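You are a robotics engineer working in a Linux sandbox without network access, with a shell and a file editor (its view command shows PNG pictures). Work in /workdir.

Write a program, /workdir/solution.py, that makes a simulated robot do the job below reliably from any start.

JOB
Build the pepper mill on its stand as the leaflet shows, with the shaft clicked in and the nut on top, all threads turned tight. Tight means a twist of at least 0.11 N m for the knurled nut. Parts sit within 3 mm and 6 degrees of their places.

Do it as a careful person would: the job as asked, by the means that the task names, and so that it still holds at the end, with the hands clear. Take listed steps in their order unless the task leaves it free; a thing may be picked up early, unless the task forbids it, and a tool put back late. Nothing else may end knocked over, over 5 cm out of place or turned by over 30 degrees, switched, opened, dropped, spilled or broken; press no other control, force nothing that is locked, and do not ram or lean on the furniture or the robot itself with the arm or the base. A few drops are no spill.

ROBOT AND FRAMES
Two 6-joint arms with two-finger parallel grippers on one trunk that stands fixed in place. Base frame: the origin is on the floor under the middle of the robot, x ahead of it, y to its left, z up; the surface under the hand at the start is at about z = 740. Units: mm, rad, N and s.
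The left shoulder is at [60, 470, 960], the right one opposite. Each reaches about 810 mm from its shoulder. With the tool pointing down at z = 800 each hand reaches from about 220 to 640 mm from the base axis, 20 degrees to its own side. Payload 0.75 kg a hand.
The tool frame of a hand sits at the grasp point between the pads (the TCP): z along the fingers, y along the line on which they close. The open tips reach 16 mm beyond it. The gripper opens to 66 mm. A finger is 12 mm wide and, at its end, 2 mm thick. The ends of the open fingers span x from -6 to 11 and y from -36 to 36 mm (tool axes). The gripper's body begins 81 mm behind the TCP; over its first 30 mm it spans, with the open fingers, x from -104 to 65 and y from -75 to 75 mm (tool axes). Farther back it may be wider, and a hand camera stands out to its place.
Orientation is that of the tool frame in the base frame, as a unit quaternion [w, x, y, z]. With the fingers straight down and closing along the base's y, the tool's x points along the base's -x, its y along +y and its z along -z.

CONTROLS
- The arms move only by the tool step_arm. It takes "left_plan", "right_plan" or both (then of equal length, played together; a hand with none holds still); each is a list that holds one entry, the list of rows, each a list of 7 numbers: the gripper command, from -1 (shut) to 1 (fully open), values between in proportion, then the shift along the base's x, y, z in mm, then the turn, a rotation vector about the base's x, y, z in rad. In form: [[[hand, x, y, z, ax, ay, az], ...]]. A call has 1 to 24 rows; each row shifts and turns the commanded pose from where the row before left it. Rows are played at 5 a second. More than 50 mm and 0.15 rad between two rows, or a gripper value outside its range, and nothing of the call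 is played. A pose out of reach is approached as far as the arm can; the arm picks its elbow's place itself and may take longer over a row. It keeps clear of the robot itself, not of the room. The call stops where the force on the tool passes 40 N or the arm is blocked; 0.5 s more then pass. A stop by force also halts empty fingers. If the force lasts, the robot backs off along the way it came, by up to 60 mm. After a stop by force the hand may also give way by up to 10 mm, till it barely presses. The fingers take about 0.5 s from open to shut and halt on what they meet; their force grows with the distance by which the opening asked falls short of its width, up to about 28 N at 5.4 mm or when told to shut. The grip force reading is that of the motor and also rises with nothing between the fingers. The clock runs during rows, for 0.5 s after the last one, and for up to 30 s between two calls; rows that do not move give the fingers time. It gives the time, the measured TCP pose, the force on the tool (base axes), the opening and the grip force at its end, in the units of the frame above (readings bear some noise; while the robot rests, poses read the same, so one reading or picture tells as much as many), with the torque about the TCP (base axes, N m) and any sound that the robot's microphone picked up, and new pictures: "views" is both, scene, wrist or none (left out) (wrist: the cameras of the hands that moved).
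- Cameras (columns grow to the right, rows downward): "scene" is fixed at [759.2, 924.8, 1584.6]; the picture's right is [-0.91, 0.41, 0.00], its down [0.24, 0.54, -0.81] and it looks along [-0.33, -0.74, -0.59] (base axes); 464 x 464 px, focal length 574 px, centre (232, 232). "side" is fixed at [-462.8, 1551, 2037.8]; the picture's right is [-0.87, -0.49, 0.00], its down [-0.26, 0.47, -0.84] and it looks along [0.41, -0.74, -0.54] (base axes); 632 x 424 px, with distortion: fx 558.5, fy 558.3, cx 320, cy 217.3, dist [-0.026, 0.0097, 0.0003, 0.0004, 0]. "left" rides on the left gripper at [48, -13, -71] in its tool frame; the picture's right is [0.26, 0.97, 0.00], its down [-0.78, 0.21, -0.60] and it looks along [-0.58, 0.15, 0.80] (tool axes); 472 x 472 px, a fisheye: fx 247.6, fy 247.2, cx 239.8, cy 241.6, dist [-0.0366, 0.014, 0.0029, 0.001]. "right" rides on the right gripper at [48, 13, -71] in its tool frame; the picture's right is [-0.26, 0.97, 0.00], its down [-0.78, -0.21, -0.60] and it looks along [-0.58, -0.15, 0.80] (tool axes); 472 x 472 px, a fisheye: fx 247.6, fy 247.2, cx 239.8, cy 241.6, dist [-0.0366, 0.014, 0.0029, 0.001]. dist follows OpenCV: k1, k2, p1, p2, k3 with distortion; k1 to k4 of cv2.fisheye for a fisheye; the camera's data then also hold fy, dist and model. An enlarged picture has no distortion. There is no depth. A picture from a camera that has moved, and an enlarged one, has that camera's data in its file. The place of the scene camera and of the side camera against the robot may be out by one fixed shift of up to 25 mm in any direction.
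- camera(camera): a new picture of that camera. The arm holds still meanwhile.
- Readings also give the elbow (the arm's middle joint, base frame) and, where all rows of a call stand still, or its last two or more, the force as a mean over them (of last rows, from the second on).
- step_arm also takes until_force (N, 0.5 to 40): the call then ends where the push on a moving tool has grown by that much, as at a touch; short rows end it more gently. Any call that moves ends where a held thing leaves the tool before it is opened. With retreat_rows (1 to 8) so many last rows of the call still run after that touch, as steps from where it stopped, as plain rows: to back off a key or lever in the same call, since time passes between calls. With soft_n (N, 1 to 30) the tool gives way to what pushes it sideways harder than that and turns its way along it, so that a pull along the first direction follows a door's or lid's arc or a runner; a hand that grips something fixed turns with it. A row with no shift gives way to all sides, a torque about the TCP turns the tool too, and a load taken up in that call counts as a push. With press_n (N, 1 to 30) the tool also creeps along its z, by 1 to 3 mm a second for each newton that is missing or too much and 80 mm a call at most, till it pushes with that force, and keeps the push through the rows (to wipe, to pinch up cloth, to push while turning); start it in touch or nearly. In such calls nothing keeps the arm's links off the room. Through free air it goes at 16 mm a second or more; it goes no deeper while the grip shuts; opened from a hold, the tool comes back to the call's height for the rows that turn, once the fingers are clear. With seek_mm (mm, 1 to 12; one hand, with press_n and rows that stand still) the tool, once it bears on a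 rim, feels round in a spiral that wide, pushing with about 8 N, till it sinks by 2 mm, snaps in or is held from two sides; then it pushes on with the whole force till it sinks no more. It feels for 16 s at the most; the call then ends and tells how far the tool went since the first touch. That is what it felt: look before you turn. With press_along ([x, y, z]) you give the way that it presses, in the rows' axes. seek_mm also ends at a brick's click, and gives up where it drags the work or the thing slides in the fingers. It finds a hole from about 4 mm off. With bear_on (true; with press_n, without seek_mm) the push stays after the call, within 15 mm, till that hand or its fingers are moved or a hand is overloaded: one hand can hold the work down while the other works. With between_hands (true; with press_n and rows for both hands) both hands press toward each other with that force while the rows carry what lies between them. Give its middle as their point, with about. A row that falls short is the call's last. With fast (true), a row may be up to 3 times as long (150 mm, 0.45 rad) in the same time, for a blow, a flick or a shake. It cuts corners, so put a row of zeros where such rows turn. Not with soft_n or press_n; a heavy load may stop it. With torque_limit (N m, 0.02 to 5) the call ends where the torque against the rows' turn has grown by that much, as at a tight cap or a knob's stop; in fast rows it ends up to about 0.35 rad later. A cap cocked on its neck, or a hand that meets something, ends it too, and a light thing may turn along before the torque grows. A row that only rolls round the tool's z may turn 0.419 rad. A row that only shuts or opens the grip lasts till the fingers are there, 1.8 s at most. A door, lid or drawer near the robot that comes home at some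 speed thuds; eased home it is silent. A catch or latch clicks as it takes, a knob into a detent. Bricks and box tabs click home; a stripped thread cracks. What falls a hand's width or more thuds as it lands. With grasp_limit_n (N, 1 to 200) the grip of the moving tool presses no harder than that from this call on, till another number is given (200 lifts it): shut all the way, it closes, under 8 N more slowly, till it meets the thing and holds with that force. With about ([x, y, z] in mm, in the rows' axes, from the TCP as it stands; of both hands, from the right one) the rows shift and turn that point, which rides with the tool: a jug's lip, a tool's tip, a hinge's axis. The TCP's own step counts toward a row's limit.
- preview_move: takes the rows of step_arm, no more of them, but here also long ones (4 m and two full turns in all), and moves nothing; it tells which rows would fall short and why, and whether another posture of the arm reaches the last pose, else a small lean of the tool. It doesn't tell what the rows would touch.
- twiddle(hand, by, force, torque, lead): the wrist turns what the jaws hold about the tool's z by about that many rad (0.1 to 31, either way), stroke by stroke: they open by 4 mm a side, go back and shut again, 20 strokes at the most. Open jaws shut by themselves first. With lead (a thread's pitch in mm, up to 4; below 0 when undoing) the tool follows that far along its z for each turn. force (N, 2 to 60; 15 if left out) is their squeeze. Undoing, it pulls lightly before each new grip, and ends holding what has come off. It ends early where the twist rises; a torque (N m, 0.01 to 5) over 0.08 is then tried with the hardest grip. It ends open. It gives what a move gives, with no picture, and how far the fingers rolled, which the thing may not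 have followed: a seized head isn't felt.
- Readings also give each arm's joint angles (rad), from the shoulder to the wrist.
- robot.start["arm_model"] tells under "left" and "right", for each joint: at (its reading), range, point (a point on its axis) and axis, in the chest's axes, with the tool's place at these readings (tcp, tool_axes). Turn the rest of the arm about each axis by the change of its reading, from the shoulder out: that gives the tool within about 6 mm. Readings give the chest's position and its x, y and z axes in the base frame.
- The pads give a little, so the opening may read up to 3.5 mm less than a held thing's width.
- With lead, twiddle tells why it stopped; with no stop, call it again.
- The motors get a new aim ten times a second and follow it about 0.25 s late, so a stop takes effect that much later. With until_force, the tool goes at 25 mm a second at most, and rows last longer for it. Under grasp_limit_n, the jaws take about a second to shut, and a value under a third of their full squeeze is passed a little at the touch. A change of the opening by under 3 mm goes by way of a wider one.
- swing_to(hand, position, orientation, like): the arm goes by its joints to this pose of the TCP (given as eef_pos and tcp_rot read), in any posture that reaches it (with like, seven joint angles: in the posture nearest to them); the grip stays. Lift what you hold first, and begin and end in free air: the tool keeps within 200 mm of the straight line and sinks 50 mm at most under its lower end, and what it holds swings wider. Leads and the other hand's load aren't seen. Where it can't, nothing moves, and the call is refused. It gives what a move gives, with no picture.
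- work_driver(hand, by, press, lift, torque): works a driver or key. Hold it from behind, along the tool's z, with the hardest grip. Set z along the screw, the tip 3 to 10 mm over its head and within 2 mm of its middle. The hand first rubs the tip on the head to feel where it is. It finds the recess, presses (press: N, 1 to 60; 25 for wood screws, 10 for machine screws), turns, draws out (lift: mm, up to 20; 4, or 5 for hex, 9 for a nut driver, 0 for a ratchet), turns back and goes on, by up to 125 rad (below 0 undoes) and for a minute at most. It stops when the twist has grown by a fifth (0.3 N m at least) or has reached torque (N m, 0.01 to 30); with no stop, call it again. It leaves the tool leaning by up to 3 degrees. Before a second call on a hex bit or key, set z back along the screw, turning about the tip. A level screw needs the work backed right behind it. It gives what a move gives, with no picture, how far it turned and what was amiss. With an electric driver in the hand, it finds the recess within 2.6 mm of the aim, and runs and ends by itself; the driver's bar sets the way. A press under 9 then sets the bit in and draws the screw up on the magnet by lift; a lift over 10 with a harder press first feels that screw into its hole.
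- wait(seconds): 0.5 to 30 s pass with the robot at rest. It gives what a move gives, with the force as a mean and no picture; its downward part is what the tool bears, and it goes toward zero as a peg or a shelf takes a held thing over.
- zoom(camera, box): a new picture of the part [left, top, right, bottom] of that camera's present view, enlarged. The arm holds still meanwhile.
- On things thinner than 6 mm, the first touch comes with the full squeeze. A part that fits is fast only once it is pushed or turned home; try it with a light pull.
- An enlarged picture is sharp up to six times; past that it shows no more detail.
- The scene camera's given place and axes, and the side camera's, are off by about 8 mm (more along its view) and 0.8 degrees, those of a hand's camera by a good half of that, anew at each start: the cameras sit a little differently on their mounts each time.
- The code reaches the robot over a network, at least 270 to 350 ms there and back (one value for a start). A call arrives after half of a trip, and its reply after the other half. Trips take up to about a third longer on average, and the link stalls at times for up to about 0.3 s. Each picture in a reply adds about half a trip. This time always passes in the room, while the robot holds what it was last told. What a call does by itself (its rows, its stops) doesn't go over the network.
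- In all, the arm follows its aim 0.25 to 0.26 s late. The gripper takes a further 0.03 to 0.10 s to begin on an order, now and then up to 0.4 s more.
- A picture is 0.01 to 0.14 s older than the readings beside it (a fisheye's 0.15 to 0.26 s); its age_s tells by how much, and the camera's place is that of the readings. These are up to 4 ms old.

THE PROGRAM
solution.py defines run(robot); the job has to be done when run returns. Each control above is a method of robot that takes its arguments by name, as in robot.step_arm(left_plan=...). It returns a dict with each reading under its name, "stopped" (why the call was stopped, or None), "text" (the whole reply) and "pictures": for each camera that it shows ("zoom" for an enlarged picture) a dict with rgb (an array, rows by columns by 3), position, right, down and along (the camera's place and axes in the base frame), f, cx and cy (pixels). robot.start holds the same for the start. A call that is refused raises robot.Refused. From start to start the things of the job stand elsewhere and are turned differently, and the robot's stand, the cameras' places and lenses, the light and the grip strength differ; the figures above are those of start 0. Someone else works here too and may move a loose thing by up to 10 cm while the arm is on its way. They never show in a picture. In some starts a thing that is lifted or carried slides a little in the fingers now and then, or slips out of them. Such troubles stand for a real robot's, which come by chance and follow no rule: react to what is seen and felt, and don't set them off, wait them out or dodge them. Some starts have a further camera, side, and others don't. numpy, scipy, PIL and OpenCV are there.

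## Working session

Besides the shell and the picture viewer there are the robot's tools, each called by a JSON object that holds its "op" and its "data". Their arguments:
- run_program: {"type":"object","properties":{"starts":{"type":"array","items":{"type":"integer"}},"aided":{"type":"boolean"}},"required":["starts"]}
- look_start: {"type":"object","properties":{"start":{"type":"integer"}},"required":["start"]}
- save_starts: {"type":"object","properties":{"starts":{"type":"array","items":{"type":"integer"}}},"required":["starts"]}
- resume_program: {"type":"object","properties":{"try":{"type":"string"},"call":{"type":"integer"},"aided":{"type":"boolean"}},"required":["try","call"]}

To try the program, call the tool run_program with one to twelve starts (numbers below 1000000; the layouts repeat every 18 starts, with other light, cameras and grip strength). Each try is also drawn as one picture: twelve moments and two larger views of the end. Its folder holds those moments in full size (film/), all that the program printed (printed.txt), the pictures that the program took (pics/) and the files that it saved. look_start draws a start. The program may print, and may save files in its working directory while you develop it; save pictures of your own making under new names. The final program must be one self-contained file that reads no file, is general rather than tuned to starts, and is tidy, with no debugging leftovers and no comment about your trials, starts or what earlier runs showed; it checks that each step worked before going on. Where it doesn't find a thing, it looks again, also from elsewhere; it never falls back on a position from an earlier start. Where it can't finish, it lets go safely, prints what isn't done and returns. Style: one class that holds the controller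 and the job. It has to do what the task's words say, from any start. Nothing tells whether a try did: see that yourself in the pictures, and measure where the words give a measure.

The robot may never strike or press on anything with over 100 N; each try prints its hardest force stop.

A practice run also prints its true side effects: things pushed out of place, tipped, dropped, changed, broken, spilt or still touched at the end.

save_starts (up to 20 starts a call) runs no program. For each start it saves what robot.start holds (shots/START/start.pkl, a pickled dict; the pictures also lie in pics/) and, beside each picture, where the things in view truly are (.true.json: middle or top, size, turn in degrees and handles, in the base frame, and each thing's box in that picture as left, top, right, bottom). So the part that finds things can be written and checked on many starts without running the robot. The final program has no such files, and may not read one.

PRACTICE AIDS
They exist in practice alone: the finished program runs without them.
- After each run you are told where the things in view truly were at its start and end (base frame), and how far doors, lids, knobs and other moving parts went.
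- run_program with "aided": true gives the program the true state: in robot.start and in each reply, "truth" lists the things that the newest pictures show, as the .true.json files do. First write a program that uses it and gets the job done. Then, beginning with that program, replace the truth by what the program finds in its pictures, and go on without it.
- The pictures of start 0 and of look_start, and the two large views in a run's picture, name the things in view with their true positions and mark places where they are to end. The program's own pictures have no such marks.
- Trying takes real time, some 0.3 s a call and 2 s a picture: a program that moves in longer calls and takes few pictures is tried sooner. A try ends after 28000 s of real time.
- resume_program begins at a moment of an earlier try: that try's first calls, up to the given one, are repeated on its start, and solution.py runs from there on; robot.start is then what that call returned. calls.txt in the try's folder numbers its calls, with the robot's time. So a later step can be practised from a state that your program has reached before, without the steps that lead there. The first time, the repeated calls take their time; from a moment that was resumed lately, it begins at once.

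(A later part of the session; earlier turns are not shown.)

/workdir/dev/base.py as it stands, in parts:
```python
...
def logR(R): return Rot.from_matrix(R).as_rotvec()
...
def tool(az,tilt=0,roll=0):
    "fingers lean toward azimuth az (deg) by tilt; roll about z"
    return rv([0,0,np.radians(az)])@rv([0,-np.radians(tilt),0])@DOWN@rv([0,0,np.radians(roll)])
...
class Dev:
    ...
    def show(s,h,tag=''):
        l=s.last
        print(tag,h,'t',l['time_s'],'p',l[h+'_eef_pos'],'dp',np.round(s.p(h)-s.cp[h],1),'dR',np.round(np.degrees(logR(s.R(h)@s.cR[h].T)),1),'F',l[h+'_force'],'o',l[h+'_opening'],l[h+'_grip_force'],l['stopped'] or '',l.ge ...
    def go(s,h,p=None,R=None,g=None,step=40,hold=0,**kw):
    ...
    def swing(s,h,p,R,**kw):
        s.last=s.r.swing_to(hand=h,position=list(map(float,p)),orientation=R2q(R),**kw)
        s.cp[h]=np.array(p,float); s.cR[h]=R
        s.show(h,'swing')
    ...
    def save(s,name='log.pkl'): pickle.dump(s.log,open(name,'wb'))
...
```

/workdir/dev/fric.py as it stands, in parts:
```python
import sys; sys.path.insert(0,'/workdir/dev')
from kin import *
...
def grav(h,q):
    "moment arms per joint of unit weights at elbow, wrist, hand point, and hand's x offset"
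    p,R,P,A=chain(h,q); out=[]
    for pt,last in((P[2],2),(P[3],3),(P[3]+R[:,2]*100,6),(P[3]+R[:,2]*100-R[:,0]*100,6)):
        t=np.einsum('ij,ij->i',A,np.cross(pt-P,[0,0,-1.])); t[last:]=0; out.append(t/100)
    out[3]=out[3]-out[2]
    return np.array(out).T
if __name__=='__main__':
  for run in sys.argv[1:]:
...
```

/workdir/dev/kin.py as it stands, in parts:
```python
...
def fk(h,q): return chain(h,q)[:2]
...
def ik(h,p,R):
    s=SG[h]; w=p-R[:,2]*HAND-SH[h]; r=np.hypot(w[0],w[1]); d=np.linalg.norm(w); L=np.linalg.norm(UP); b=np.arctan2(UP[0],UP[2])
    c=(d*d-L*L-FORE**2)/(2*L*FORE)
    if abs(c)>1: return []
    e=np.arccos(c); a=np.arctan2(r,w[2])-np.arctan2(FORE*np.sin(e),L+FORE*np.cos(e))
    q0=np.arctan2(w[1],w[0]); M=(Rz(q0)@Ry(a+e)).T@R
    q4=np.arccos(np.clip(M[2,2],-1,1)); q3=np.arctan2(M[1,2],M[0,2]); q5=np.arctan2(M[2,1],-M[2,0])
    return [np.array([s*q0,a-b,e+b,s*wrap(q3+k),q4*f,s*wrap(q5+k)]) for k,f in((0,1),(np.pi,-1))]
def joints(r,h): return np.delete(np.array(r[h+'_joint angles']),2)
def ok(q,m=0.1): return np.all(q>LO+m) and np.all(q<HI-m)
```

```bash
cd /workdir; cat > dev/ba.py <<'EOF'
import sys; sys.path.insert(0,'/workdir/dev')
from fric import *
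import cv2, scipy.sparse as sp
from scipy.sparse.linalg import spsolve
def rays(pic,uv):
    x=(uv[:,0]+.5-pic['cx'])/pic['f']; y=(uv[:,1]+.5-pic['cy'])/pic['fy']; td=np.hypot(x,y)+1e-12; k=pic['dist']; th=td.copy()
    for _ in range(8): th=td/(1+k[0]*th**2+k[1]*th**4+k[2]*th**6+k[3]*th**8)
    return np.stack([np.sin(th)*x/td,np.sin(th)*y/td,np.cos(th)],1)
def camR(p):
    u,_,v=np.linalg.svd(np.stack([p['right'],p['down'],p['along']],1)); return u@v
def build(run):
    L=pickle.load(open(run+'/log.pkl','rb')); sift=cv2.SIFT_create(1200,contrastThreshold=0.015); F=[]
    masks={}
    for h in('left','right'):
        g=np.array([cv2.cvtColor(e['pic']['rgb'],cv2.COLOR_RGB2GRAY) for e in L if e['cam']==h])
        m=np.percentile(g,85,axis=0)>105; masks[h]=cv2.erode(m.astype(np.uint8),np.ones((9,9)))
    for e in L:
        k,d=sift.detectAndCompute(cv2.cvtColor(e['pic']['rgb'],cv2.COLOR_RGB2GRAY),masks[e['cam']])
        F.append((rays(e['pic'],np.array([a.pt for a in k])-0.25),d))
    R=[camR(e['pic']) for e in L]; C=[e['pic']['position'] for e in L]
    par={}
    def find(a):
        while par.setdefault(a,a)!=a: a=par[a]
        return a
    bf=cv2.BFMatcher()
    for i in range(len(L)):
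        for j in range(i):
            if R[i][:,2]@R[j][:,2]<0.6 or np.linalg.norm(C[i]-C[j])>300: continue
            m=[a for a,b in bf.knnMatch(F[i][1],F[j][1],2) if a.distance<0.7*b.distance]
            if len(m)<15: continue
            I=np.array([a.queryIdx for a in m]); J=np.array([a.trainIdx for a in m]); a=F[i][0][I]; b=F[j][0][J]
            E,inl=cv2.findEssentialMat(a[:,:2]/a[:,2:],b[:,:2]/b[:,2:],np.eye(3),cv2.RANSAC,0.999,0.003)
            if inl is None or inl.sum()<12: continue
            for u,v in zip(I[inl[:,0]>0],J[inl[:,0]>0]): par[find((i,u))]=find((j,v))
    tr={}
    for a in list(par): tr.setdefault(find(a),[]).append(a)
    obs=[];X=[]
    for t in tr.values():
        if len(t)<4 or len({a[0] for a in t})<len(t): continue
        A=np.zeros((3,3));b=np.zeros(3);D=[]
        for i,u in t:
            d=R[i]@F[i][0][u]; P=np.eye(3)-np.outer(d,d); A+=P; b+=P@C[i]; D.append(d)
        if np.linalg.eigvalsh(A)[0]<0.02*len(t): continue
        x=np.linalg.solve(A,b)
        if min((x-C[i])@d/np.linalg.norm(x-C[i]) for (i,u),d in zip(t,D))<0.985: continue
        for i,u in t: obs.append((i,len(X),*F[i][0][u]))
        X.append(x)
    return L,np.array(R),np.array(C),np.array(X),np.array(obs)
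def skew(v):
    S=np.zeros(v.shape[:-1]+(3,3)); S[...,0,1]=-v[...,2];S[...,0,2]=v[...,1];S[...,1,2]=-v[...,0]; return S-np.swapaxes(S,-1,-2)
def ba(R0,C0,X,obs):
    R=R0.copy();C=C0.copy();X=X.copy(); ci=obs[:,0].astype(int); pi=obs[:,1].astype(int); n=len(R); N=len(obs)
    for it,sc in enumerate([.05,.03,.02,.01,.005,.005,.003,.003,.002,.002,.002,.002,.002,.002]):
        d=np.einsum('nij,nj->ni',R[ci],obs[:,2:]); v=X[pi]-C[ci]; l=np.linalg.norm(v,axis=1)[:,None]; u=v/l; r=u-d
        e=np.linalg.norm(r,axis=1); w=1/(1+(e/sc)**2)/0.0015
        P=(np.eye(3)-u[:,:,None]*u[:,None,:])/l[:,:,None]
        B=np.concatenate([-P,skew(d),P],2)*w[:,None,None]
        cols=np.concatenate([ci[:,None]*6+np.arange(6),6*n+pi[:,None]*3+np.arange(3)],1)
        J=sp.csr_matrix((B.ravel(),(np.repeat(np.arange(3*N),9),np.repeat(cols,3,0).ravel())),shape=(3*N,6*n+3*len(X)))
        pr=np.r_[np.tile([1/30.]*3+[1/0.2]*3,n),np.full(3*len(X),1e-3)]**2
        off=np.r_[np.concatenate([C-C0,[logR(a@b.T) for a,b in zip(R,R0)]],1).ravel(),np.zeros(3*len(X))]
        dx=spsolve((J.T@J+sp.diags(pr)).tocsc(),-J.T@(r*w[:,None]).ravel()-pr*off)
        dc=dx[:6*n].reshape(n,6); C+=dc[:,:3]; R=rv(dc[:,3:])@R; X+=dx[6*n:].reshape(-1,3)
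    print('median px',np.median(e)*247,'obs',N,'pts',len(X))
    return R,C,X,np.bincount(ci[e<0.004],minlength=n)
if __name__=='__main__':
    for run in sys.argv[1:]:
        L,R0,C0,X,obs=build(run); R,C,X,cnt=ba(R0,C0,X,obs); print(cnt)
        pickle.dump(dict(R=R,C=C,X=X,cnt=cnt,R0=R0,C0=C0,obs=obs),open(run+'/ba.pkl','wb'))
EOF
time python3 dev/ba.py runs/005_start9 runs/005_start5
```

```text
median px 0.23296443839484138 obs 14031 pts 1297
[127 132 118 127 169 128 100 123 121  71 166 222 125  84  51 144 206 159 132 108 116 108 117  57  71  70 218 257 253 241  95 191  58  72  31  85  57  80  47  52  76 107 237 240 280 199 122  89 142
 193  70 156  84  79  41  95 152  84  45  73  44 197 130 152 162 254  56  85 125 143 109  82  75  77  46  68 107  94 116 106 157  98  56 110  55  56  77  82 124 114 126 115  97 175 155 116 148  89
 137 168]
median px 0.2331364796331725 obs 14020 pts 1168
[ 82 162 122 116 147 132 131 149 133 110 146 197 112  63  59 162 150  97  71  67 185 142 147  69  74 113 265 286 271 220  89 171  76  79  31 119  91  86  74  57 106  94 186 178 246 170 112 124 171
 211  30 170  85  64  17  97 174 109  35  55  25 204  69  81 106 244  51 196 212 200  56  43  91  64  42  80 152  86  92  92 176  98 166 205 131  48  62 108 158 126  85 109 155 231 201 112 155  35
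  85 103]
real	2m50.171s
user	3m10.125s
sys	0m2.123s
```

```bash
cd /workdir; cat > dev/kfit.py <<'EOF'
import sys; sys.path.insert(0,'/workdir/dev')
from ba import *
from scipy.optimize import least_squares
def load(run):
    L=pickle.load(open(run+'/log.pkl','rb')); B=pickle.load(open(run+'/ba.pkl','rb')); D=[]; prev={}
    for i,e in enumerate(L):
        h=e['cam']; r=e['read']; q=joints(r,h); p=np.array(r[h+'_eef_pos']); R=q2R(r[h+'_tcp_rot'])
        q=min(ik(h,p,R),key=lambda a:np.abs(a-q).sum()); g=grav(h,q)
        tau=g@[0.3,0.5,0.7,0.15]
        dr=np.sign(q-prev.get(h,q)); prev[h]=q
        if B['cnt'][i]>=50: D.append(dict(h=h,q=q,tau=tau,g=g,dr=dr,R=B['R'][i],C=B['C'][i],mR=R.T@B['R0'][i],tag=e['tag']))
    return D,B
def resid(x,D,feat,nf):
    G=rv(x[:3]); out=[]
    for d in D:
        o=7+(d['h']=='left')*(6+nf); y=x[o:o+6+nf]
        p,R=fk(d['h'],d['q']+feat(d)@y[6:])
        c=p+R@(CAM[d['h']]+y[:3]*100); Rc=R@rv(y[3:6])@d['mR']
        out.append(np.r_[(G@(d['C']-[450,0,1000]))*(1+x[6])+[450,0,1000]+x[3:6]*100-c,logR(G@d['R']@Rc.T)*300])
    return np.array(out)
I=np.eye(6)
feats={'off':lambda d:I,
 'off+lin':lambda d:np.hstack([I,np.diag(d['tau'])[:,1:]]),
 'off+sign':lambda d:np.hstack([I,np.diag(np.tanh(d['tau']/0.03))[:,1:]]),
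 'off+dir':lambda d:np.hstack([I,np.diag(d['dr'])]),
 'all':lambda d:np.hstack([I,np.diag(d['tau'])[:,1:],np.diag(np.tanh(d['tau']/0.03))[:,3:],np.diag(d['dr'])])}
if __name__=='__main__':
  for run in sys.argv[1:]:
    D,B=load(run)
    for name,f in feats.items():
        nf=f(D[0]).shape[1]; n=7+2*(6+nf)
        s=least_squares(lambda x:np.r_[resid(x,D,f,nf).ravel(),x*30],np.zeros(n),loss='soft_l1',max_nfev=12)
        r=resid(s.x,D,f,nf); print(run,name,'rms mm',r[:,:3].std(0),'deg',np.degrees(r[:,3:].std(0)/300))
        if name in('all','off'):
            print(' gauge',s.x[:7])
            for k in range(2):
                y=s.x[7+k*(6+nf):7+(k+1)*(6+nf)]; print('  mount',y[:3]*100,np.degrees(y[3:6]),'\n  ',np.degrees(y[6:]).round(2))
EOF
time python3 dev/kfit.py runs/005_start9 runs/005_start5
```

```text
runs/005_start9 off rms mm [0.813 0.829 1.095] deg [0.136 0.163 0.078]
 gauge [ 0.    -0.014  0.001  0.008  0.013  0.003 -0.007]
  mount [-2.065 -2.892  1.399] [-0.225  0.022 -1.706] 
   [ 0.83  0.27 -0.06 -3.06  0.07 -2.35]
  mount [ 1.767  1.43  -2.494] [-0.4    0.057  1.674] 
   [-0.25  0.01 -0.08  1.77 -0.84 -2.2 ]
runs/005_start9 off+lin rms mm [1.687 1.805 1.176] deg [0.364 0.364 0.152]
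runs/005_start9 off+sign rms mm [0.724 0.56  0.817] deg [0.103 0.131 0.069]
runs/005_start9 off+dir rms mm [0.727 0.545 0.859] deg [0.109 0.132 0.067]
runs/005_start9 all rms mm [1.729 1.763 1.169] deg [0.388 0.37  0.156]
 gauge [ 0.002 -0.011  0.003 -0.004  0.003 -0.002 -0.008]
  mount [-0.692 -1.156  0.149] [-0.244  0.096 -1.937] 
   [ 0.8   0.05  0.05 -2.81 -0.2  -2.2   0.03  0.09  0.04 -0.02  0.01  0.09 -0.06  0.16 -0.01  0.02  0.01  0.01 -0.04 -0.02]
  mount [ 0.526  0.565 -0.626] [-0.114 -0.399  1.536] 
   [ 0.2   0.07 -0.02  1.1  -0.6  -1.73 -0.02 -0.06  0.05  0.03  0.    0.08  0.13  0.09  0.06 -0.    0.   -0.04  0.09  0.05]
runs/005_start5 off rms mm [1.045 1.35  0.974] deg [0.112 0.148 0.068]
 gauge [-0.001 -0.004 -0.005  0.002  0.015  0.006 -0.004]
  mount [0.186 0.217 0.181] [ 0.471 -0.2   -0.9  ] 
   [ 0.53 -0.3   0.55 -1.04 -1.54 -0.85]
  mount [ 2.03   1.948 -0.1  ] [-0.009  0.148  1.485] 
   [-0.68  0.14 -0.34  2.1   0.37 -2.18]
runs/005_start5 off+lin rms mm [0.886 0.953 0.849] deg [0.102 0.12  0.058]
runs/005_start5 off+sign rms mm [0.872 0.973 0.859] deg [0.1   0.127 0.059]
runs/005_start5 off+dir rms mm [0.914 1.062 0.885] deg [0.097 0.132 0.059]
runs/005_start5 all rms mm [0.605 0.511 0.577] deg [0.083 0.103 0.057]
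 gauge [ 0.003 -0.006 -0.004  0.009  0.04   0.035 -0.001]
  mount [ 1.302  0.383 -1.299] [ 0.455 -0.185 -0.856] 
   [ 0.62 -0.11 -0.22 -0.98 -1.53 -0.84  0.    0.09  0.06 -0.22  0.05  0.    0.02  0.04 -0.01  0.    0.01 -0.   -0.01 -0.01]
  mount [ 4.735  1.803 -4.319] [-0.111  0.251  1.076] 
   [-1.05  0.06 -0.33  2.07  0.33 -2.88  0.    0.04 -0.03 -0.22 -0.01 -0.01  0.01 -0.   -0.02 -0.01 -0.   -0.01 -0.   -0.02]
real	0m30.438s
user	0m37.972s
sys	0m0.138s
```

```bash
cd /workdir; cat > solution.py <<'EOF'
import sys; sys.path.insert(0,'/workdir/dev')
from kin import *
def run(robot):
    d=Dev(robot); d.show=lambda *a:None; out=[]
    h='right'; p=np.array([420,-120,900.]); R=tool(0,45,180)
    qs=[q for q in ik(h,p,R) if ok(q)]; q0=qs[0]
    d.swing('left',[300,400,1080],tool(0,0))
    d.swing(h,p,R,like=list(map(float,np.insert(q0,2,0))))
    seq=list(range(0,24))+list(range(24,-24,-1))+list(range(-24,10))
    for k in seq:
        q=q0+k*np.array([.001,.002,.0015,.0015,.0015,.0015]); d.go(h,*fk(h,q))
        qq=min(ik(h,d.p(h),d.R(h)),key=lambda a:np.abs(a-q).sum())
        out.append(np.r_[(q-q0)*1000,(joints(d.last,h)-q0)*1000,d.last[h+'_force']])
    for k in range(4):
        d.last=robot.wait(seconds=2); out.append(np.r_[(q-q0)*1000,(joints(d.last,h)-q0)*1000,d.last[h+'_force']])
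    np.save('fine.npy',out); print(q0)
EOF
```

```text
(no output)
```

{"op": "run_program", "data": {"starts": [9]}}

```text
start 9: the program ran to its end; ended at 125 s after 112 calls; force stops 0; side effects: none; picture: runs/006_start9/film.png
truly, at the start (base frame, mm): mill stand middle [356.0, -65.0, 751.0], turned -178.0 degrees; grinding ring middle [317.0, -310.0, 747.0], turned 126.0 degrees; mill spring middle [427.0, -538.0, 751.0], turned 179.0 degrees; mill foot middle [501.0, 439.0, 760.0], turned -165.0 degrees; mill band middle [306.0, 141.0, 749.0], turned 5.0 degrees; mill waist middle [389.0, 98.0, 772.0], turned 144.0 degrees; mill window middle [594.0, 165.0, 754.0], turned 160.0 degrees; mill shoulder middle [589.0, 299.0, 755.0], turned 78.0 degrees; guide bush middle [563.0, -151.0, 748.0], turned -64.0 degrees; drive plate middle [465.0, -201.0, 756.0], turned 174.0 degrees; mill head middle [593.0, 56.0, 763.0], turned -134.0 degrees; mill shaft middle [587.0, -365.0, 850.0], turned -128.0 degrees; knurled nut middle [392.0, 30.0, 749.0], turned -152.0 degrees; mill body board middle [455.0, 260.0, 745.0], turned -90.0 degrees; mill works board middle [430.0, -347.0, 751.0], turned -92.0 degrees
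truly, at the end (base frame, mm): mill stand middle [356.0, -65.0, 751.0], turned -178.0 degrees; grinding ring middle [317.0, -310.0, 747.0], turned 126.0 degrees; mill spring middle [427.0, -538.0, 751.0], turned 179.0 degrees; mill foot middle [501.0, 439.0, 760.0], turned -165.0 degrees; mill band middle [306.0, 141.0, 749.0], turned 5.0 degrees; mill waist middle [389.0, 98.0, 772.0], turned 144.0 degrees; mill window middle [594.0, 165.0, 754.0], turned 160.0 degrees; mill shoulder middle [589.0, 299.0, 755.0], turned 78.0 degrees; guide bush middle [563.0, -151.0, 748.0], turned -64.0 degrees; drive plate middle [465.0, -201.0, 756.0], turned 174.0 degrees; mill head middle [593.0, 56.0, 763.0], turned -134.0 degrees; mill shaft middle [587.0, -365.0, 850.0], turned -128.0 degrees; knurled nut middle [392.0, 30.0, 749.0], turned -152.0 degrees; mill works board middle [430.0, -347.0, 751.0], turned -92.0 degrees; pepper mill leaflet middle [805.0, -120.0, 873.0], turned -85.0 degrees; mill body board middle [455.0, 260.0, 745.0], turned -90.0 degrees
[ 1.01211324  0.38725583  1.80262298 -1.03207333  0.77334209 -1.41980571]
```

```bash
cd /workdir; R=$(ls -d runs/* | tail -1); python3 -c "
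import numpy as np
from PIL import Image,ImageDraw
A=np.load('$R/fine.npy'); im=Image.new('RGB',(1200,700),'white'); d=ImageDraw.Draw(im)
for j in range(6):
    ox,oy=(j%3)*400+20,(j//3)*350+200
    for c,col in((j,'gray'),(6+j,'red')):
        P=[(ox+i*3.3,oy-v*2.5) for i,v in enumerate(A[:,c])]; d.line(P,fill=col)
        for x,y in P: d.ellipse([x-1,y-1,x+1,y+1],fill=col)
    d.text((ox,oy-190),'joint %d'%j,fill='black')
im.save('v/a.png'); print(A[::8,12:].round(0).tolist())
"
```

```text
[[2.0, 1.0, 3.0], [0.0, 1.0, 3.0], [-1.0, -4.0, 2.0], [2.0, 2.0, 3.0], [-3.0, -4.0, -1.0], [2.0, 6.0, -5.0], [-0.0, 1.0, -6.0], [3.0, 6.0, -5.0], [2.0, 4.0, -4.0], [-0.0, 1.0, -6.0], [3.0, 1.0, -2.0], [-1.0, -6.0, 1.0], [0.0, -1.0, 3.0], [2.0, 2.0, 3.0]]
```

View /workdir/v/a.png

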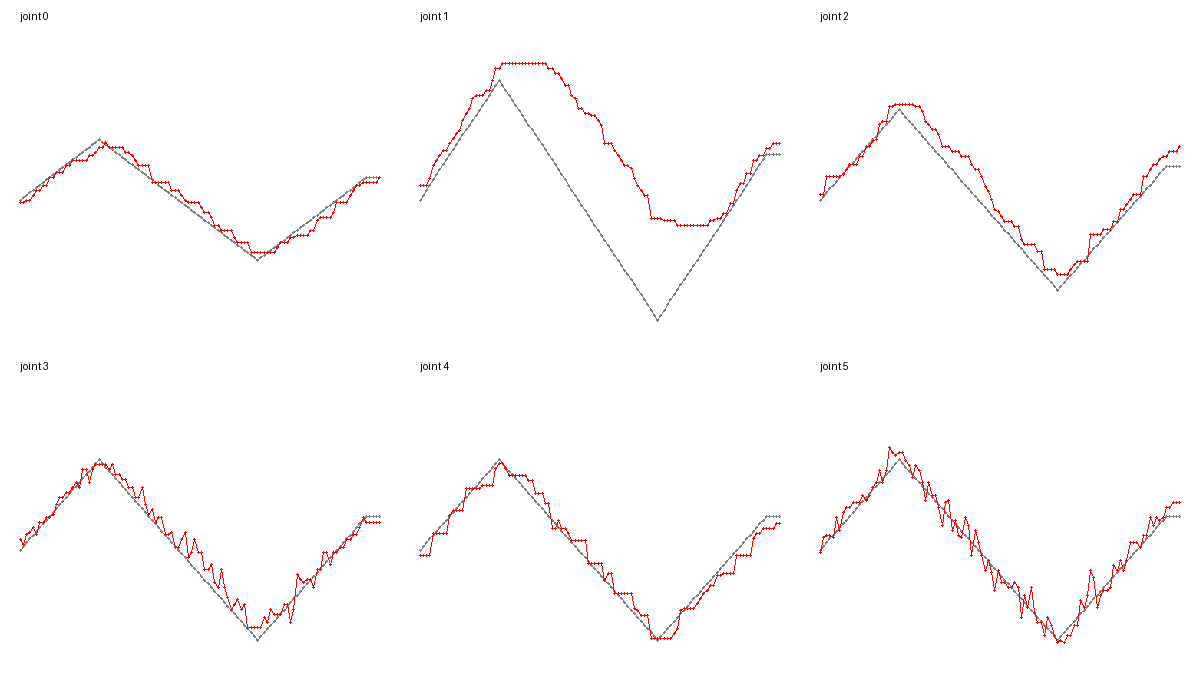

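```bash
mkdir -p /workdir/src; cd /workdir
cat > src/a_geo.py <<'EOF'
"""Builds the pepper mill with two soft arms and their hand cameras.

Lengths are in mm. A pose is a 4 x 4 matrix in the base frame.
"""
import itertools

import cv2
import numpy as np
from scipy import ndimage
from scipy.spatial.transform import Rotation

HANDS = ("left", "right")
OTHER = {"left": "right", "right": "left"}
SIDE = {"left": -1.0, "right": 1.0}
UP = np.array([0.0, 0.0, 1.0])

# ------------------------------------------------------------------ geometry


def unit(v):
    v = np.asarray(v, float)
    return v / (np.linalg.norm(v, axis=-1, keepdims=True) + 1e-12)


def pose(place=(0, 0, 0), turn=(0, 0, 0)):
    """The pose with this place and this rotation vector."""
    out = np.eye(4)
    out[:3, :3] = cv2.Rodrigues(np.array(turn, float))[0]
    out[:3, 3] = place
    return out


def turn_of(frame):
    return Rotation.from_matrix(frame[..., :3, :3]).as_rotvec()


def spin(axis, angle):
    """Turns about a coordinate axis, one for each angle."""
    angle = np.asarray(angle, float)
    out = np.zeros(angle.shape + (4, 4)) + np.eye(4)
    i, j = (axis + 1) % 3, (axis + 2) % 3
    out[..., i, i] = out[..., j, j] = np.cos(angle)
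    out[..., j, i] = np.sin(angle)
    out[..., i, j] = -np.sin(angle)
    return out


def shift(x=0.0, y=0.0, z=0.0):
    out = np.eye(4)
    out[:3, 3] = x, y, z
    return out


def inverse(frame):
    return np.linalg.inv(frame)


def apply(frame, points):
    return np.asarray(points, float) @ np.swapaxes(frame[..., :3, :3], -1, -2) + (
        frame[..., None, :3, 3] if frame.ndim > 2 else frame[:3, 3])


def nudged(frame, step):
    """The frame shifted by step[:3] and turned about its own origin by step[3:]."""
    out = pose(turn=step[3:]) @ frame
    out[:3, 3] = frame[:3, 3] + step[:3]
    return out


def gap(start, end):
    """The step that nudges start to end."""
    return np.r_[end[:3, 3] - start[:3, 3], turn_of(end @ inverse(start))]


def between(start, end, count):
    step = gap(start, end)
    return np.array([nudged(start, step * k / count) for k in range(1, count + 1)])


def aligned(frame, axis):
    """The frame turned the shortest way till its z lies along the axis."""
    normal = np.cross(frame[:3, 2], unit(axis))
    angle = np.arctan2(np.linalg.norm(normal), frame[:3, 2] @ unit(axis))
    normal = unit(normal) if np.linalg.norm(normal) > 1e-6 else frame[:3, 0]
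    return nudged(frame, np.r_[0, 0, 0, normal * angle])


def lean_of(frame):
    return np.degrees(np.arccos(np.clip(frame[2, 2], -1, 1)))


def yaw_of(frame):
    return np.arctan2(frame[1, 0] - frame[0, 1], frame[0, 0] + frame[1, 1])


def wrap(angle, period=2 * np.pi):
    return (angle + period / 2) % period - period / 2


def skew(v):
    return np.cross(np.eye(3), v[..., None, :])


def hand_turn(heading, lean, camera_on_top=True):
    """Fingers down, then leant by so many degrees toward the heading (rad)."""
    down = spin(2, heading) @ spin(1, np.pi - np.radians(lean))
    return down @ spin(2, np.pi) if camera_on_top else down


# ------------------------------------------------------------------ the arms

UPPER_ARM = np.array([59.55, 0.0, 300.0])
FOREARM = 300.0
HAND_LENGTH = 199.7
JOINT_LOW = np.array([-3.054, -1.815, 0.035, -3.054, -1.832, -3.054])
JOINT_HIGH = np.array([3.054, 1.221, 3.106, 3.054, 2.199, 3.054])
MAX_OPENING = 66.0


def shoulder_of(hand):
    return np.array([60.0, -470.0 * SIDE[hand], 960.0])


def links(hand, q):
    """Frames of the upper arm, the forearm, the wrist and the tool."""
    q = np.asarray(q, float)
    side = SIDE[hand]
    upper = shift(*shoulder_of(hand)) @ spin(2, side * q[..., 0]) @ spin(1, q[..., 1])
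    fore = upper @ shift(*UPPER_ARM) @ spin(1, q[..., 2])
    wrist = fore @ shift(z=FOREARM) @ spin(2, side * q[..., 3]) @ spin(1, q[..., 4])
    return upper, fore, wrist, wrist @ spin(2, side * q[..., 5]) @ shift(z=HAND_LENGTH)


def forward(hand, q):
    return links(hand, q)[3]


def solve_joints(hand, tool, flip):
    """Joint angles for tool poses, with the wrist bent as flip (1 or -1) says; NaN out of reach."""
    side, length = SIDE[hand], np.linalg.norm(UPPER_ARM)
    crank = np.arctan2(UPPER_ARM[0], UPPER_ARM[2])
    wrist = tool[..., :3, 3] - tool[..., :3, 2] * HAND_LENGTH - shoulder_of(hand)
    cosine = ((wrist ** 2).sum(-1) - length ** 2 - FOREARM ** 2) / (2 * length * FOREARM)
    elbow = np.arccos(np.where(np.abs(cosine) < 1, cosine, np.nan))
    lift = np.arctan2(np.hypot(wrist[..., 0], wrist[..., 1]), wrist[..., 2])
    lift = lift - np.arctan2(FOREARM * np.sin(elbow), length + FOREARM * np.cos(elbow))
    yaw = np.arctan2(wrist[..., 1], wrist[..., 0])
    rest = spin(1, -lift - elbow) @ spin(2, -yaw) @ tool
    return np.stack([
        side * yaw, lift - crank, elbow + crank,
        side * np.arctan2(flip * rest[..., 1, 2], flip * rest[..., 0, 2]),
        flip * np.arccos(np.clip(rest[..., 2, 2], -1, 1)),
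        side * np.arctan2(flip * rest[..., 2, 1], -flip * rest[..., 2, 0])], -1)


def loads(hand, q):
    """The lever of the hand's weight about each joint, in units of 100 mm."""
    upper, fore, wrist, tool = links(hand, q)
    weight = tool[..., :3, 3] - 100 * tool[..., :3, 2] - 30 * tool[..., :3, 0]
    hinges = [(upper, 1), (fore, 1), (fore, 2), (wrist, 1), (tool, 2)]
    levers = [np.cross(weight - f[..., :3, 3], f[..., :3, k])[..., 2] / 100 for f, k in hinges]
    return np.stack([0 * levers[0]] + levers, -1) * [1, 1, 1, SIDE[hand], 1, SIDE[hand]]


def dead_band(hand, q):
    """Middle and half width of the range in which each joint rests beside its command."""
    load = loads(hand, q)
    middle = load * [0, 4.4, 2.2, 2.0, 2.0, 2.0]
    half = np.abs(load) * [0, 3.9, 1.9, 0, 0, 0] + [2.3, 0, 0, 2.8, 4.0, 3.0]
    return middle / 1000, half / 1000


# ------------------------------------------------------------------ cameras


def camera_frame(picture):
    frame = np.eye(4)
    u, _, v = np.linalg.svd(np.stack([picture[k] for k in ("right", "down", "along")], 1))
    frame[:3, :3] = u @ v
    frame[:3, 3] = picture["position"]
    return frame


def fisheye_radius(angle, dist):
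    return angle * (1 + sum(k * angle ** (2 * n + 2) for n, k in enumerate(dist)))


def project(view, points):
    """Pixels (column, row) of points in the base frame."""
    frame = view["frame"]
    local = (np.asarray(points, float) - frame[:3, 3]) @ frame[:3, :3]
    if view.get("model") == "fisheye":
        off = np.linalg.norm(local[..., :2], axis=-1, keepdims=True) + 1e-9
        angle = np.minimum(np.arctan2(off, local[..., 2:]), 1.5)
        flat = local[..., :2] / off * fisheye_radius(angle, view["dist"])
    else:
        flat = local[..., :2] / np.maximum(local[..., 2:], 1e-3)
    return flat * [view["f"], view.get("fy", view["f"])] + [view["cx"] - 0.5, view["cy"] - 0.5]


def bearings(view, pixels):
    """Unit rays through pixels, in the camera's axes."""
    flat = np.asarray(pixels, float) - [view["cx"] - 0.5, view["cy"] - 0.5]
    flat = flat / [view["f"], view.get("fy", view["f"])]
    if view.get("model") != "fisheye":
        return unit(np.concatenate([flat, np.ones_like(flat[..., :1])], -1))
    radius = np.linalg.norm(flat, axis=-1, keepdims=True) + 1e-9
    angle = radius
    for _ in range(6):
        angle = angle * radius / fisheye_radius(angle, view["dist"])
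    return np.concatenate([flat / radius * np.sin(angle), np.cos(angle)], -1)


def on_plane(view, pixels, height):
    """Where the rays through pixels meet the level plane at this height."""
    eye = view["frame"][:3, 3]
    rays = bearings(view, pixels) @ view["frame"][:3, :3].T
    return eye + rays * (height - eye[2]) / np.minimum(rays[..., 2:], -1e-3)


def sample(image, pixels):
    """The image's values at pixels (an array of rows by columns by 2)."""
    return cv2.remap(image, pixels.astype(np.float32), None, cv2.INTER_LINEAR,
                     borderMode=cv2.BORDER_REPLICATE)


EOF
cat > src/b_cal.py <<'EOF'
# ------------------------------------------------------------------ self-calibration

# An arm's errors: six joint zeros, the bend of five joints under load, the camera's mount.
ERROR_SPREAD = np.r_[np.radians([1, 1, 1, 3, 3, 3]), np.radians([0.05, 0.05, 0.1, 0.1, 0.1]),
                     4, 4, 4, np.radians([0.5, 0.5, 0.5])]


def true_joints(hand, q, errors):
    return q + errors[:6] + loads(hand, q) * np.r_[0, errors[6:11]]


def true_camera(view, errors):
    """Where a hand's camera was for this view, given the errors of its arm."""
    hand, q = view["hand"], view["q"]
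    tool = forward(hand, true_joints(hand, q, errors))
    return tool @ nudged(inverse(forward(hand, q)) @ view["read"], errors[11:])


def feature_tracks(views):
    """Rows of (view, point, ray in the camera's axes) for spots that several views show."""
    sift, matcher = cv2.SIFT_create(900, contrastThreshold=0.012), cv2.BFMatcher()
    rays, marks = [], []
    for view in views:
        spots, mark = sift.detectAndCompute(cv2.cvtColor(view["rgb"], cv2.COLOR_RGB2GRAY), view["free"])
        rays.append(bearings(view, np.array([s.pt for s in spots]) - 0.25))
        marks.append(np.sqrt(mark / mark.sum(1, keepdims=True)))
    group = {}

    def root(key):
        while group.setdefault(key, key) != key:
            key = group[key]
        return key

    for i, j in itertools.combinations(range(len(views)), 2):
        first, second = views[i]["read"], views[j]["read"]
        pairs = np.array([(a.queryIdx, a.trainIdx) for a, b in matcher.knnMatch(marks[i], marks[j], 2)
                          if a.distance < 0.8 * b.distance], int).reshape(-1, 2)
        a, b = rays[i][pairs[:, 0]], rays[j][pairs[:, 1]]
        normal = unit(np.cross(second[:3, 3] - first[:3, 3], a @ first[:3, :3].T))
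        near = np.abs((normal * (b @ second[:3, :3].T)).sum(1)) < 0.2
        if near.sum() < 14:
            continue
        a, b = a[near], b[near]
        good = cv2.findEssentialMat(a[:, :2] / a[:, 2:], b[:, :2] / b[:, 2:], np.eye(3),
                                    cv2.USAC_DEFAULT, 0.999, 0.003)[1]
        if good is not None and good.sum() >= 12:
            for u, v in pairs[near][good[:, 0] > 0]:
                group[root((i, u))] = root((j, v))
    tracks = {}
    for key in list(group):
        tracks.setdefault(root(key), []).append(key)
    tracks = [t for t in tracks.values() if len({i for i, _ in t}) == len(t)]
    return np.array([(i, n, *rays[i][u]) for n, t in enumerate(tracks) for i, u in t]).reshape(-1, 5)


def adjust_arms(views, tracks):
    """Bundle adjustment for both arms' errors.

    Gives the errors, their covariance, the points seen and how many of them fit each view.
    """
    seen, point = tracks[:, 0].astype(int), tracks[:, 1].astype(int)
    size, count = len(ERROR_SPREAD), point.max() + 1
    spread = np.tile(ERROR_SPREAD, 2)
    errors = np.zeros(2 * size)

    def per_point(values):
        total = np.zeros((count,) + values.shape[1:])
        np.add.at(total, point, values)
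        return total

    weight = np.ones(len(tracks))
    for tolerance in (0.05, 0.03, 0.02, 0.012, 0.008, 0.005, 0.004, 0.003, 0.002, 0.002, 0.002):
        frames, slopes = np.zeros((len(views), 4, 4)), np.zeros((len(views), 6, 2 * size))
        for n, view in enumerate(views):
            own = HANDS.index(view["hand"]) * size + np.arange(size)
            frames[n] = true_camera(view, errors[own])
            for k, change in zip(own, np.diag(ERROR_SPREAD) * 0.01):
                slopes[n, :, k] = gap(frames[n], true_camera(view, errors[own] + change)) * 100
        eyes = frames[seen, :3, 3]
        rays = np.einsum("nij,nj->ni", frames[seen, :3, :3], tracks[:, 2:])
        across = np.eye(3) - rays[:, :, None] * rays[:, None, :]
        reach = np.full(len(tracks), 500.0)
        for _ in range(3):
            pull = across * (weight / reach ** 2 + 1e-14)[:, None, None]
            points = np.linalg.solve(per_point(pull) + 1e-16 * np.eye(3), per_point(pull @ eyes[:, :, None]))[..., 0]
            reach = np.maximum(np.linalg.norm(points[point] - eyes, axis=1), 100)
            miss = unit(points[point] - eyes) - rays
            weight = 1 / (1 + (miss ** 2).sum(1) / tolerance ** 2) ** 2
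        by_point = across / reach[:, None, None]
        by_error = -by_point @ slopes[seen, :3] + skew(rays) @ slopes[seen, 3:]
        trust = (weight / max(tolerance, 0.003) ** 2)[:, None, None]
        own = np.linalg.inv(per_point(by_point @ by_point * trust) + 1e-8 * np.eye(3))
        mixed = per_point(by_point @ by_error * trust)
        reduced = by_error - by_point @ (own @ mixed)[point]
        reduced, rest = [(x * np.sqrt(trust)).reshape(len(tracks) * 3, -1) for x in (reduced, miss[:, :, None])]
        covariance = np.linalg.inv(reduced.T @ reduced + np.eye(2 * size))
        errors -= spread * (covariance @ (reduced.T @ rest[:, 0] + errors / spread))
    fits = weight > 0.25
    firm = np.bincount(point[fits], minlength=count) >= 3
    return (dict(zip(HANDS, errors.reshape(2, size))), covariance, points[firm],
            np.bincount(seen[fits], minlength=len(views)))


EOF
cat > dev/t_cal.py <<'EOF'
import sys,pickle,time; sys.path.insert(0,'/workdir/dev')
for f in('a_geo','b_cal'): exec(open(f'/workdir/src/{f}.py').read())
np.set_printoptions(precision=2,suppress=True,linewidth=200)
for run in('runs/005_start9','runs/005_start5'):
    L=pickle.load(open(run+'/log.pkl','rb')); B=pickle.load(open(run+'/ba.pkl','rb')); V=[]; masks={}
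    for h in HANDS:
        g=np.array([cv2.cvtColor(e['pic']['rgb'],cv2.COLOR_RGB2GRAY) for e in L if e['cam']==h])
        masks[h]=cv2.erode((np.percentile(g,85,axis=0)>105).astype(np.uint8),np.ones((9,9)))
    for e in L:
        v=dict(e['pic']); h=e['cam']; v.update(hand=h,q=np.delete(e['read'][h+'_joint angles'],2),read=camera_frame(v),free=masks[h],tag=e['tag']); V.append(v)
    for k in range(3):
        S=[v for v in V if v['tag']=='swing'][k::3]
        t=time.time(); tr=feature_tracks(S); t1=time.time(); E,cov,P,cnt=adjust_arms(S,tr)
        print(len(tr),cnt,'%.1f %.1f s'%(t1-t,time.time()-t1))
        for h in HANDS: print(h,np.degrees(E[h][:11]),E[h][11:14],np.degrees(E[h][14:]))
        T=np.array([true_camera(v,E[v['hand']]) for v in V]); ok=B['cnt']>60
        A=T[ok,:3,3]; C=B['C'][ok]; Rg=Rotation.from_matrix(T[ok,:3,:3]@B['R'][ok].transpose(0,2,1)).mean().as_matrix()
        Cc=(C-C.mean(0))@Rg.T; s=((A-A.mean(0))*Cc).sum()/(Cc**2).sum()
        print('  pos rms',(A-A.mean(0)-s*Cc).std(0),'rot',np.degrees(turn_of(T[ok,:3,:3]@(Rg@B['R'][ok]).transpose(0,2,1)).std(0)),'gauge',np.degrees(turn_of(Rg)),s,A.mean(0)-C.mean(0))
        z=P[(P[:,0]>280)&(P[:,0]<620)&(abs(P[:,1])<600),2]; print('  z',np.percentile(z,[5,15,30,50]),len(z))
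EOF
python3 dev/t_cal.py
```

```text
4254 [165 187 200 187 218 137 143 103 122 239 117 126  92 270 151 151 267 118 190 196] 2.7 1.3 s
left [-0.38 -0.28  0.25  1.47 -0.91 -3.89  0.01 -0.01 -0.08  0.04  0.  ] [ 2.19 -0.1  -5.94] [-0.33  0.19  0.09]
right [ 1.    0.41 -0.45 -2.91  0.13 -3.92 -0.02 -0.02  0.04 -0.06  0.  ] [-2.31 -1.1   3.  ] [-0.15 -0.03 -0.07]
  pos rms [1.03 0.51 0.92] rot [0.09 0.16 0.08] gauge [ 0.36 -1.    0.17] 0.992993262028604 [-1.56  3.24  1.59]
  z [737.23 739.43 741.69 748.19] 166
4890 [158 146 284 227 135 252 240  77 153 161 237 253 249  83 150 159 211 219 184 200] 2.7 1.4 s
left [-0.36  0.15  0.01  1.42 -0.9  -3.78 -0.02 -0.01 -0.12 -0.04 -0.  ] [ 2.46 -0.74 -6.5 ] [-0.4   0.17  0.1 ]
right [ 0.79  0.25 -0.56 -2.81  0.09 -4.05  0.01  0.02  0.09  0.13  0.  ] [-2.51 -1.39  3.24] [-0.1   0.02 -0.09]
  pos rms [0.93 0.43 0.86] rot [0.09 0.15 0.07] gauge [ 0.39 -0.95  0.15] 0.9945646589107077 [-0.62  2.42  1.12]
  z [737.   741.5  745.27 750.27] 127
3730 [120 102 116 179 156 224 109 126 259 102 151  52 161 123 160 128  69 135 117 168] 2.8 1.3 s
left [-0.49  0.05  0.05  1.53 -0.88 -3.83 -0.03 -0.01 -0.05 -0.05 -0.  ] [ 3.   -0.36 -6.16] [-0.37  0.15  0.09]
right [ 0.94  0.37 -0.79 -2.96  0.11 -4.04  0.03  0.03  0.04  0.04  0.  ] [-1.28 -0.97  2.32] [-0.15 -0.07 -0.06]
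  pos rms [0.91 0.75 0.89] rot [0.1  0.13 0.07] gauge [ 0.28 -1.01  0.25] 0.9941060662955602 [-0.47  3.5   1.98]
  z [739.16 741.49 745.13 749.7 ] 63
4282 [ 77 177 189 212 270 182 136 125 158 247  71 145  94 260 139 154 269 116 145 202] 2.0 1.2 s
left [-1.01 -0.28  0.03  1.96  0.3  -3.75  0.03  0.   -0.1   0.01  0.  ] [ 4.22  0.61 -3.61] [-0.07  0.25  0.07]
right [ 0.74  0.04  0.03 -0.97 -1.52 -1.61 -0.01 -0.01 -0.05  0.04  0.  ] [ 1.27  1.61 -1.14] [ 0.48 -0.22 -0.05]
  pos rms [0.74 0.54 0.63] rot [0.08 0.13 0.06] gauge [ 0.17 -0.35 -0.12] 0.9982746181358229 [0.06 4.74 3.21]
  z [737.35 739.04 741.68 747.24] 169
5333 [207 173 269 172 259 317 225 127 212  75 258 280 294  80 101 208 199 189 189 215] 2.1 1.2 s
left [-1.01  0.16 -0.34  1.98  0.36 -4.07  0.02 -0.03 -0.04 -0.07  0.  ] [ 4.7   0.33 -3.86] [-0.07  0.18  0.05]
right [ 0.43 -0.08 -0.01 -0.83 -1.57 -1.63  0.    0.04  0.07  0.01 -0.01] [ 0.75  1.26 -1.28] [ 0.46 -0.15 -0.05]
  pos rms [1.13 0.67 0.66] rot [0.1  0.14 0.07] gauge [ 0.26 -0.33 -0.4 ] 1.0001148322919617 [1.42 3.08 3.22]
  z [737.57 739.73 742.88 748.27] 133
4368 [184 123 104 128 193 313 141 146 241 139 161 136 112 232 166 116 234 183 199  87] 2.2 1.3 s
left [-1.04  0.03 -0.28  2.14  0.32 -3.92  0.    0.01  0.06  0.05  0.  ] [ 5.26  0.29 -2.31] [-0.22  0.2   0.05]
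right [ 0.66 -0.15 -0.08 -1.01 -1.51 -1.55  0.03  0.04  0.02 -0.    0.  ] [ 1.52  1.35 -1.91] [ 0.42 -0.18 -0.05]
  pos rms [0.84 0.69 0.67] rot [0.11 0.12 0.06] gauge [ 0.07 -0.33 -0.27] 0.9990140653030685 [0.91 4.13 3.23]
  z [739.09 740.63 742.36 748.98] 78
```

```bash
cd /workdir; ls . src dev runs; python3 - <<'EOF'
import pickle,glob,numpy as np
for s in range(18):
    d=pickle.load(open(f'shots/{s}/start.pkl','rb'))
    print(s,d['left_eef_pos'],d['right_eef_pos'],d['left_tcp_rot'],list(d['pictures']),[round(d['pictures'][h]['f']) for h in ('left','right')],d['pictures']['left']['rgb'].shape,d['pictures']['left'].get('model'),d['arm_model']['left']['point'][1],d['chest position'])
EOF
```

```text
.:
dev
pics
runs
shots
solution.py
src
start0
v

dev:
__pycache__
ba.py
base.py
fric.py
kfit.py
kin.py
ov.py
sheet.py
t_cal.py

runs:
002_start13
003_start9
004_start9
005_start5
005_start9
006_start9

src:
a_geo.py
b_cal.py
0 [281.3, 70.4, 1074.7] [343.2, -239.5, 1044.0] [-0.003, 0.0, 1.0, 0.006] ['scene', 'right', 'left', 'side'] [248, 248] (472, 472, 3) fisheye [60.0, 470.0, 0.0] [-0.0, 0.1, 960.0]
1 [349.1, 60.3, 1025.3] [437.9, -290.9, 992.6] [-0.004, 0.001, 1.0, 0.005] ['scene', 'right', 'left', 'side'] [248, 248] (472, 472, 3) fisheye [60.0, 470.0, 0.0] [0.0, 0.1, 960.1]
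2 [326.9, 137.7, 1036.8] [263.8, -119.8, 1069.9] [-0.002, 0.0, 1.0, 0.005] ['scene', 'right', 'left', 'side'] [248, 248] (472, 472, 3) fisheye [60.0, 470.0, 0.0] [0.1, -0.0, 960.0]
3 [415.2, 286.3, 1032.4] [338.9, -102.8, 1014.6] [-0.004, 0.0, 1.0, 0.003] ['scene', 'right', 'left', 'side'] [248, 248] (472, 472, 3) fisheye [60.0, 470.0, 0.0] [0.1, 0.2, 960.0]
4 [371.1, 193.6, 1021.1] [284.9, -51.2, 1041.6] [-0.005, 0.0, 1.0, 0.004] ['scene', 'right', 'left', 'side'] [248, 248] (472, 472, 3) fisheye [60.0, 470.0, 0.0] [0.0, -0.0, 960.0]
5 [394.0, 264.8, 1038.1] [326.2, -136.9, 1037.4] [-0.004, 0.001, 1.0, 0.003] ['scene', 'right', 'left', 'side'] [248, 248] (472, 472, 3) fisheye [60.0, 470.0, 0.0] [-0.0, -0.0, 959.9]
6 [327.6, 134.8, 1040.6] [376.1, -182.7, 984.4] [-0.004, 0.001, 1.0, 0.005] ['scene', 'right', 'left', 'side'] [248, 248] (472, 472, 3) fisheye [60.0, 470.0, 0.0] [-0.1, -0.1, 960.0]
7 [308.7, 173.8, 1062.9] [281.3, -70.4, 1083.5] [-0.003, 0.0, 1.0, 0.003] ['scene', 'right', 'left', 'side'] [248, 248] (472, 472, 3) fisheye [60.0, 470.0, 0.0] [-0.1, 0.2, 959.9]
8 [276.4, 88.0, 1066.4] [406.9, -234.4, 1016.1] [-0.004, 0.0, 1.0, 0.006] ['scene', 'right', 'left', 'side'] [248, 248] (472, 472, 3) fisheye [60.0, 470.0, 0.0] [0.1, -0.0, 960.0]
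9 [364.5, 205.6, 1010.9] [327.5, -134.8, 1043.4] [-0.004, 0.001, 1.0, 0.004] ['scene', 'right', 'left', 'side'] [248, 248] (472, 472, 3) fisheye [60.0, 470.0, 0.0] [0.0, 0.1, 960.1]
10 [354.5, 221.7, 1048.2] [347.0, -69.2, 1026.8] [-0.004, 0.001, 1.0, 0.003] ['scene', 'right', 'left', 'side'] [248, 248] (472, 472, 3) fisheye [60.0, 470.0, 0.0] [0.0, -0.0, 960.0]
11 [354.4, 222.7, 1059.1] [348.1, -65.8, 1018.6] [-0.004, 0.0, 1.0, 0.004] ['scene', 'right', 'left', 'side'] [248, 248] (472, 472, 3) fisheye [60.0, 470.0, 0.0] [-0.1, 0.0, 960.0]
12 [318.1, 155.1, 1033.5] [344.3, -83.3, 1022.0] [-0.004, 0.001, 1.0, 0.003] ['scene', 'right', 'left', 'side'] [248, 248] (472, 472, 3) fisheye [60.0, 470.0, 0.0] [0.2, 0.2, 959.9]
13 [282.3, 66.5, 1069.7] [355.1, -220.8, 1026.7] [-0.004, -0.001, 1.0, 0.006] ['scene', 'right', 'left', 'side'] [248, 248] (472, 472, 3) fisheye [60.0, 470.0, 0.0] [0.2, -0.1, 959.9]
14 [313.8, 164.1, 1049.6] [285.4, -51.2, 1041.4] [-0.003, 0.0, 1.0, 0.004] ['scene', 'right', 'left', 'side'] [248, 248] (472, 472, 3) fisheye [60.0, 470.0, 0.0] [0.1, -0.0, 960.1]
15 [334.1, 251.8, 1087.7] [288.8, -26.0, 1048.7] [-0.003, 0.002, 1.0, 0.002] ['scene', 'right', 'left', 'side'] [248, 248] (472, 472, 3) fisheye [60.0, 470.0, 0.0] [-0.1, 0.0, 960.0]
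16 [309.6, 173.1, 1066.1] [265.1, -118.3, 1071.7] [-0.003, 0.001, 1.0, 0.005] ['scene', 'right', 'left', 'side'] [248, 248] (472, 472, 3) fisheye [60.0, 470.0, 0.0] [0.0, -0.2, 960.2]
17 [413.8, 344.8, 982.9] [345.7, -77.2, 1011.2] [-0.004, 0.0, 1.0, 0.002] ['scene', 'right', 'left', 'side'] [248, 248] (472, 472, 3) fisheye [60.0, 470.0, 0.0] [0.1, -0.0, 960.2]
```

{"op": "save_starts", "data": {"starts": [18,19,37,56,101,202,333,1004,5005,77777,123456,999999]}}

```text
shots/18: start.pkl, pics/000_scene.true.json, pics/000_right.true.json, pics/000_left.true.json, pics/000_side.true.json
shots/19: start.pkl, pics/000_scene.true.json, pics/000_right.true.json, pics/000_left.true.json, pics/000_side.true.json
shots/37: start.pkl, pics/000_scene.true.json, pics/000_right.true.json, pics/000_left.true.json, pics/000_side.true.json
shots/56: start.pkl, pics/000_scene.true.json, pics/000_right.true.json, pics/000_left.true.json, pics/000_side.true.json
shots/101: start.pkl, pics/000_scene.true.json, pics/000_right.true.json, pics/000_left.true.json, pics/000_side.true.json
shots/202: start.pkl, pics/000_scene.true.json, pics/000_right.true.json, pics/000_left.true.json, pics/000_side.true.json
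shots/333: start.pkl, pics/000_scene.true.json, pics/000_right.true.json, pics/000_left.true.json, pics/000_side.true.json
shots/1004: start.pkl, pics/000_scene.true.json, pics/000_right.true.json, pics/000_left.true.json, pics/000_side.true.json
shots/5005: start.pkl, pics/000_scene.true.json, pics/000_right.true.json, pics/000_left.true.json, pics/000_side.true.json
shots/77777: start.pkl, pics/000_scene.true.json, pics/000_right.true.json, pics/000_left.true.json, pics/000_side.true.json
shots/123456: start.pkl, pics/000_scene.true.json, pics/000_right.true.json, pics/000_left.true.json, pics/000_side.true.json
shots/999999: start.pkl, pics/000_scene.true.json, pics/000_right.true.json, pics/000_left.true.json, pics/000_side.true.json
```

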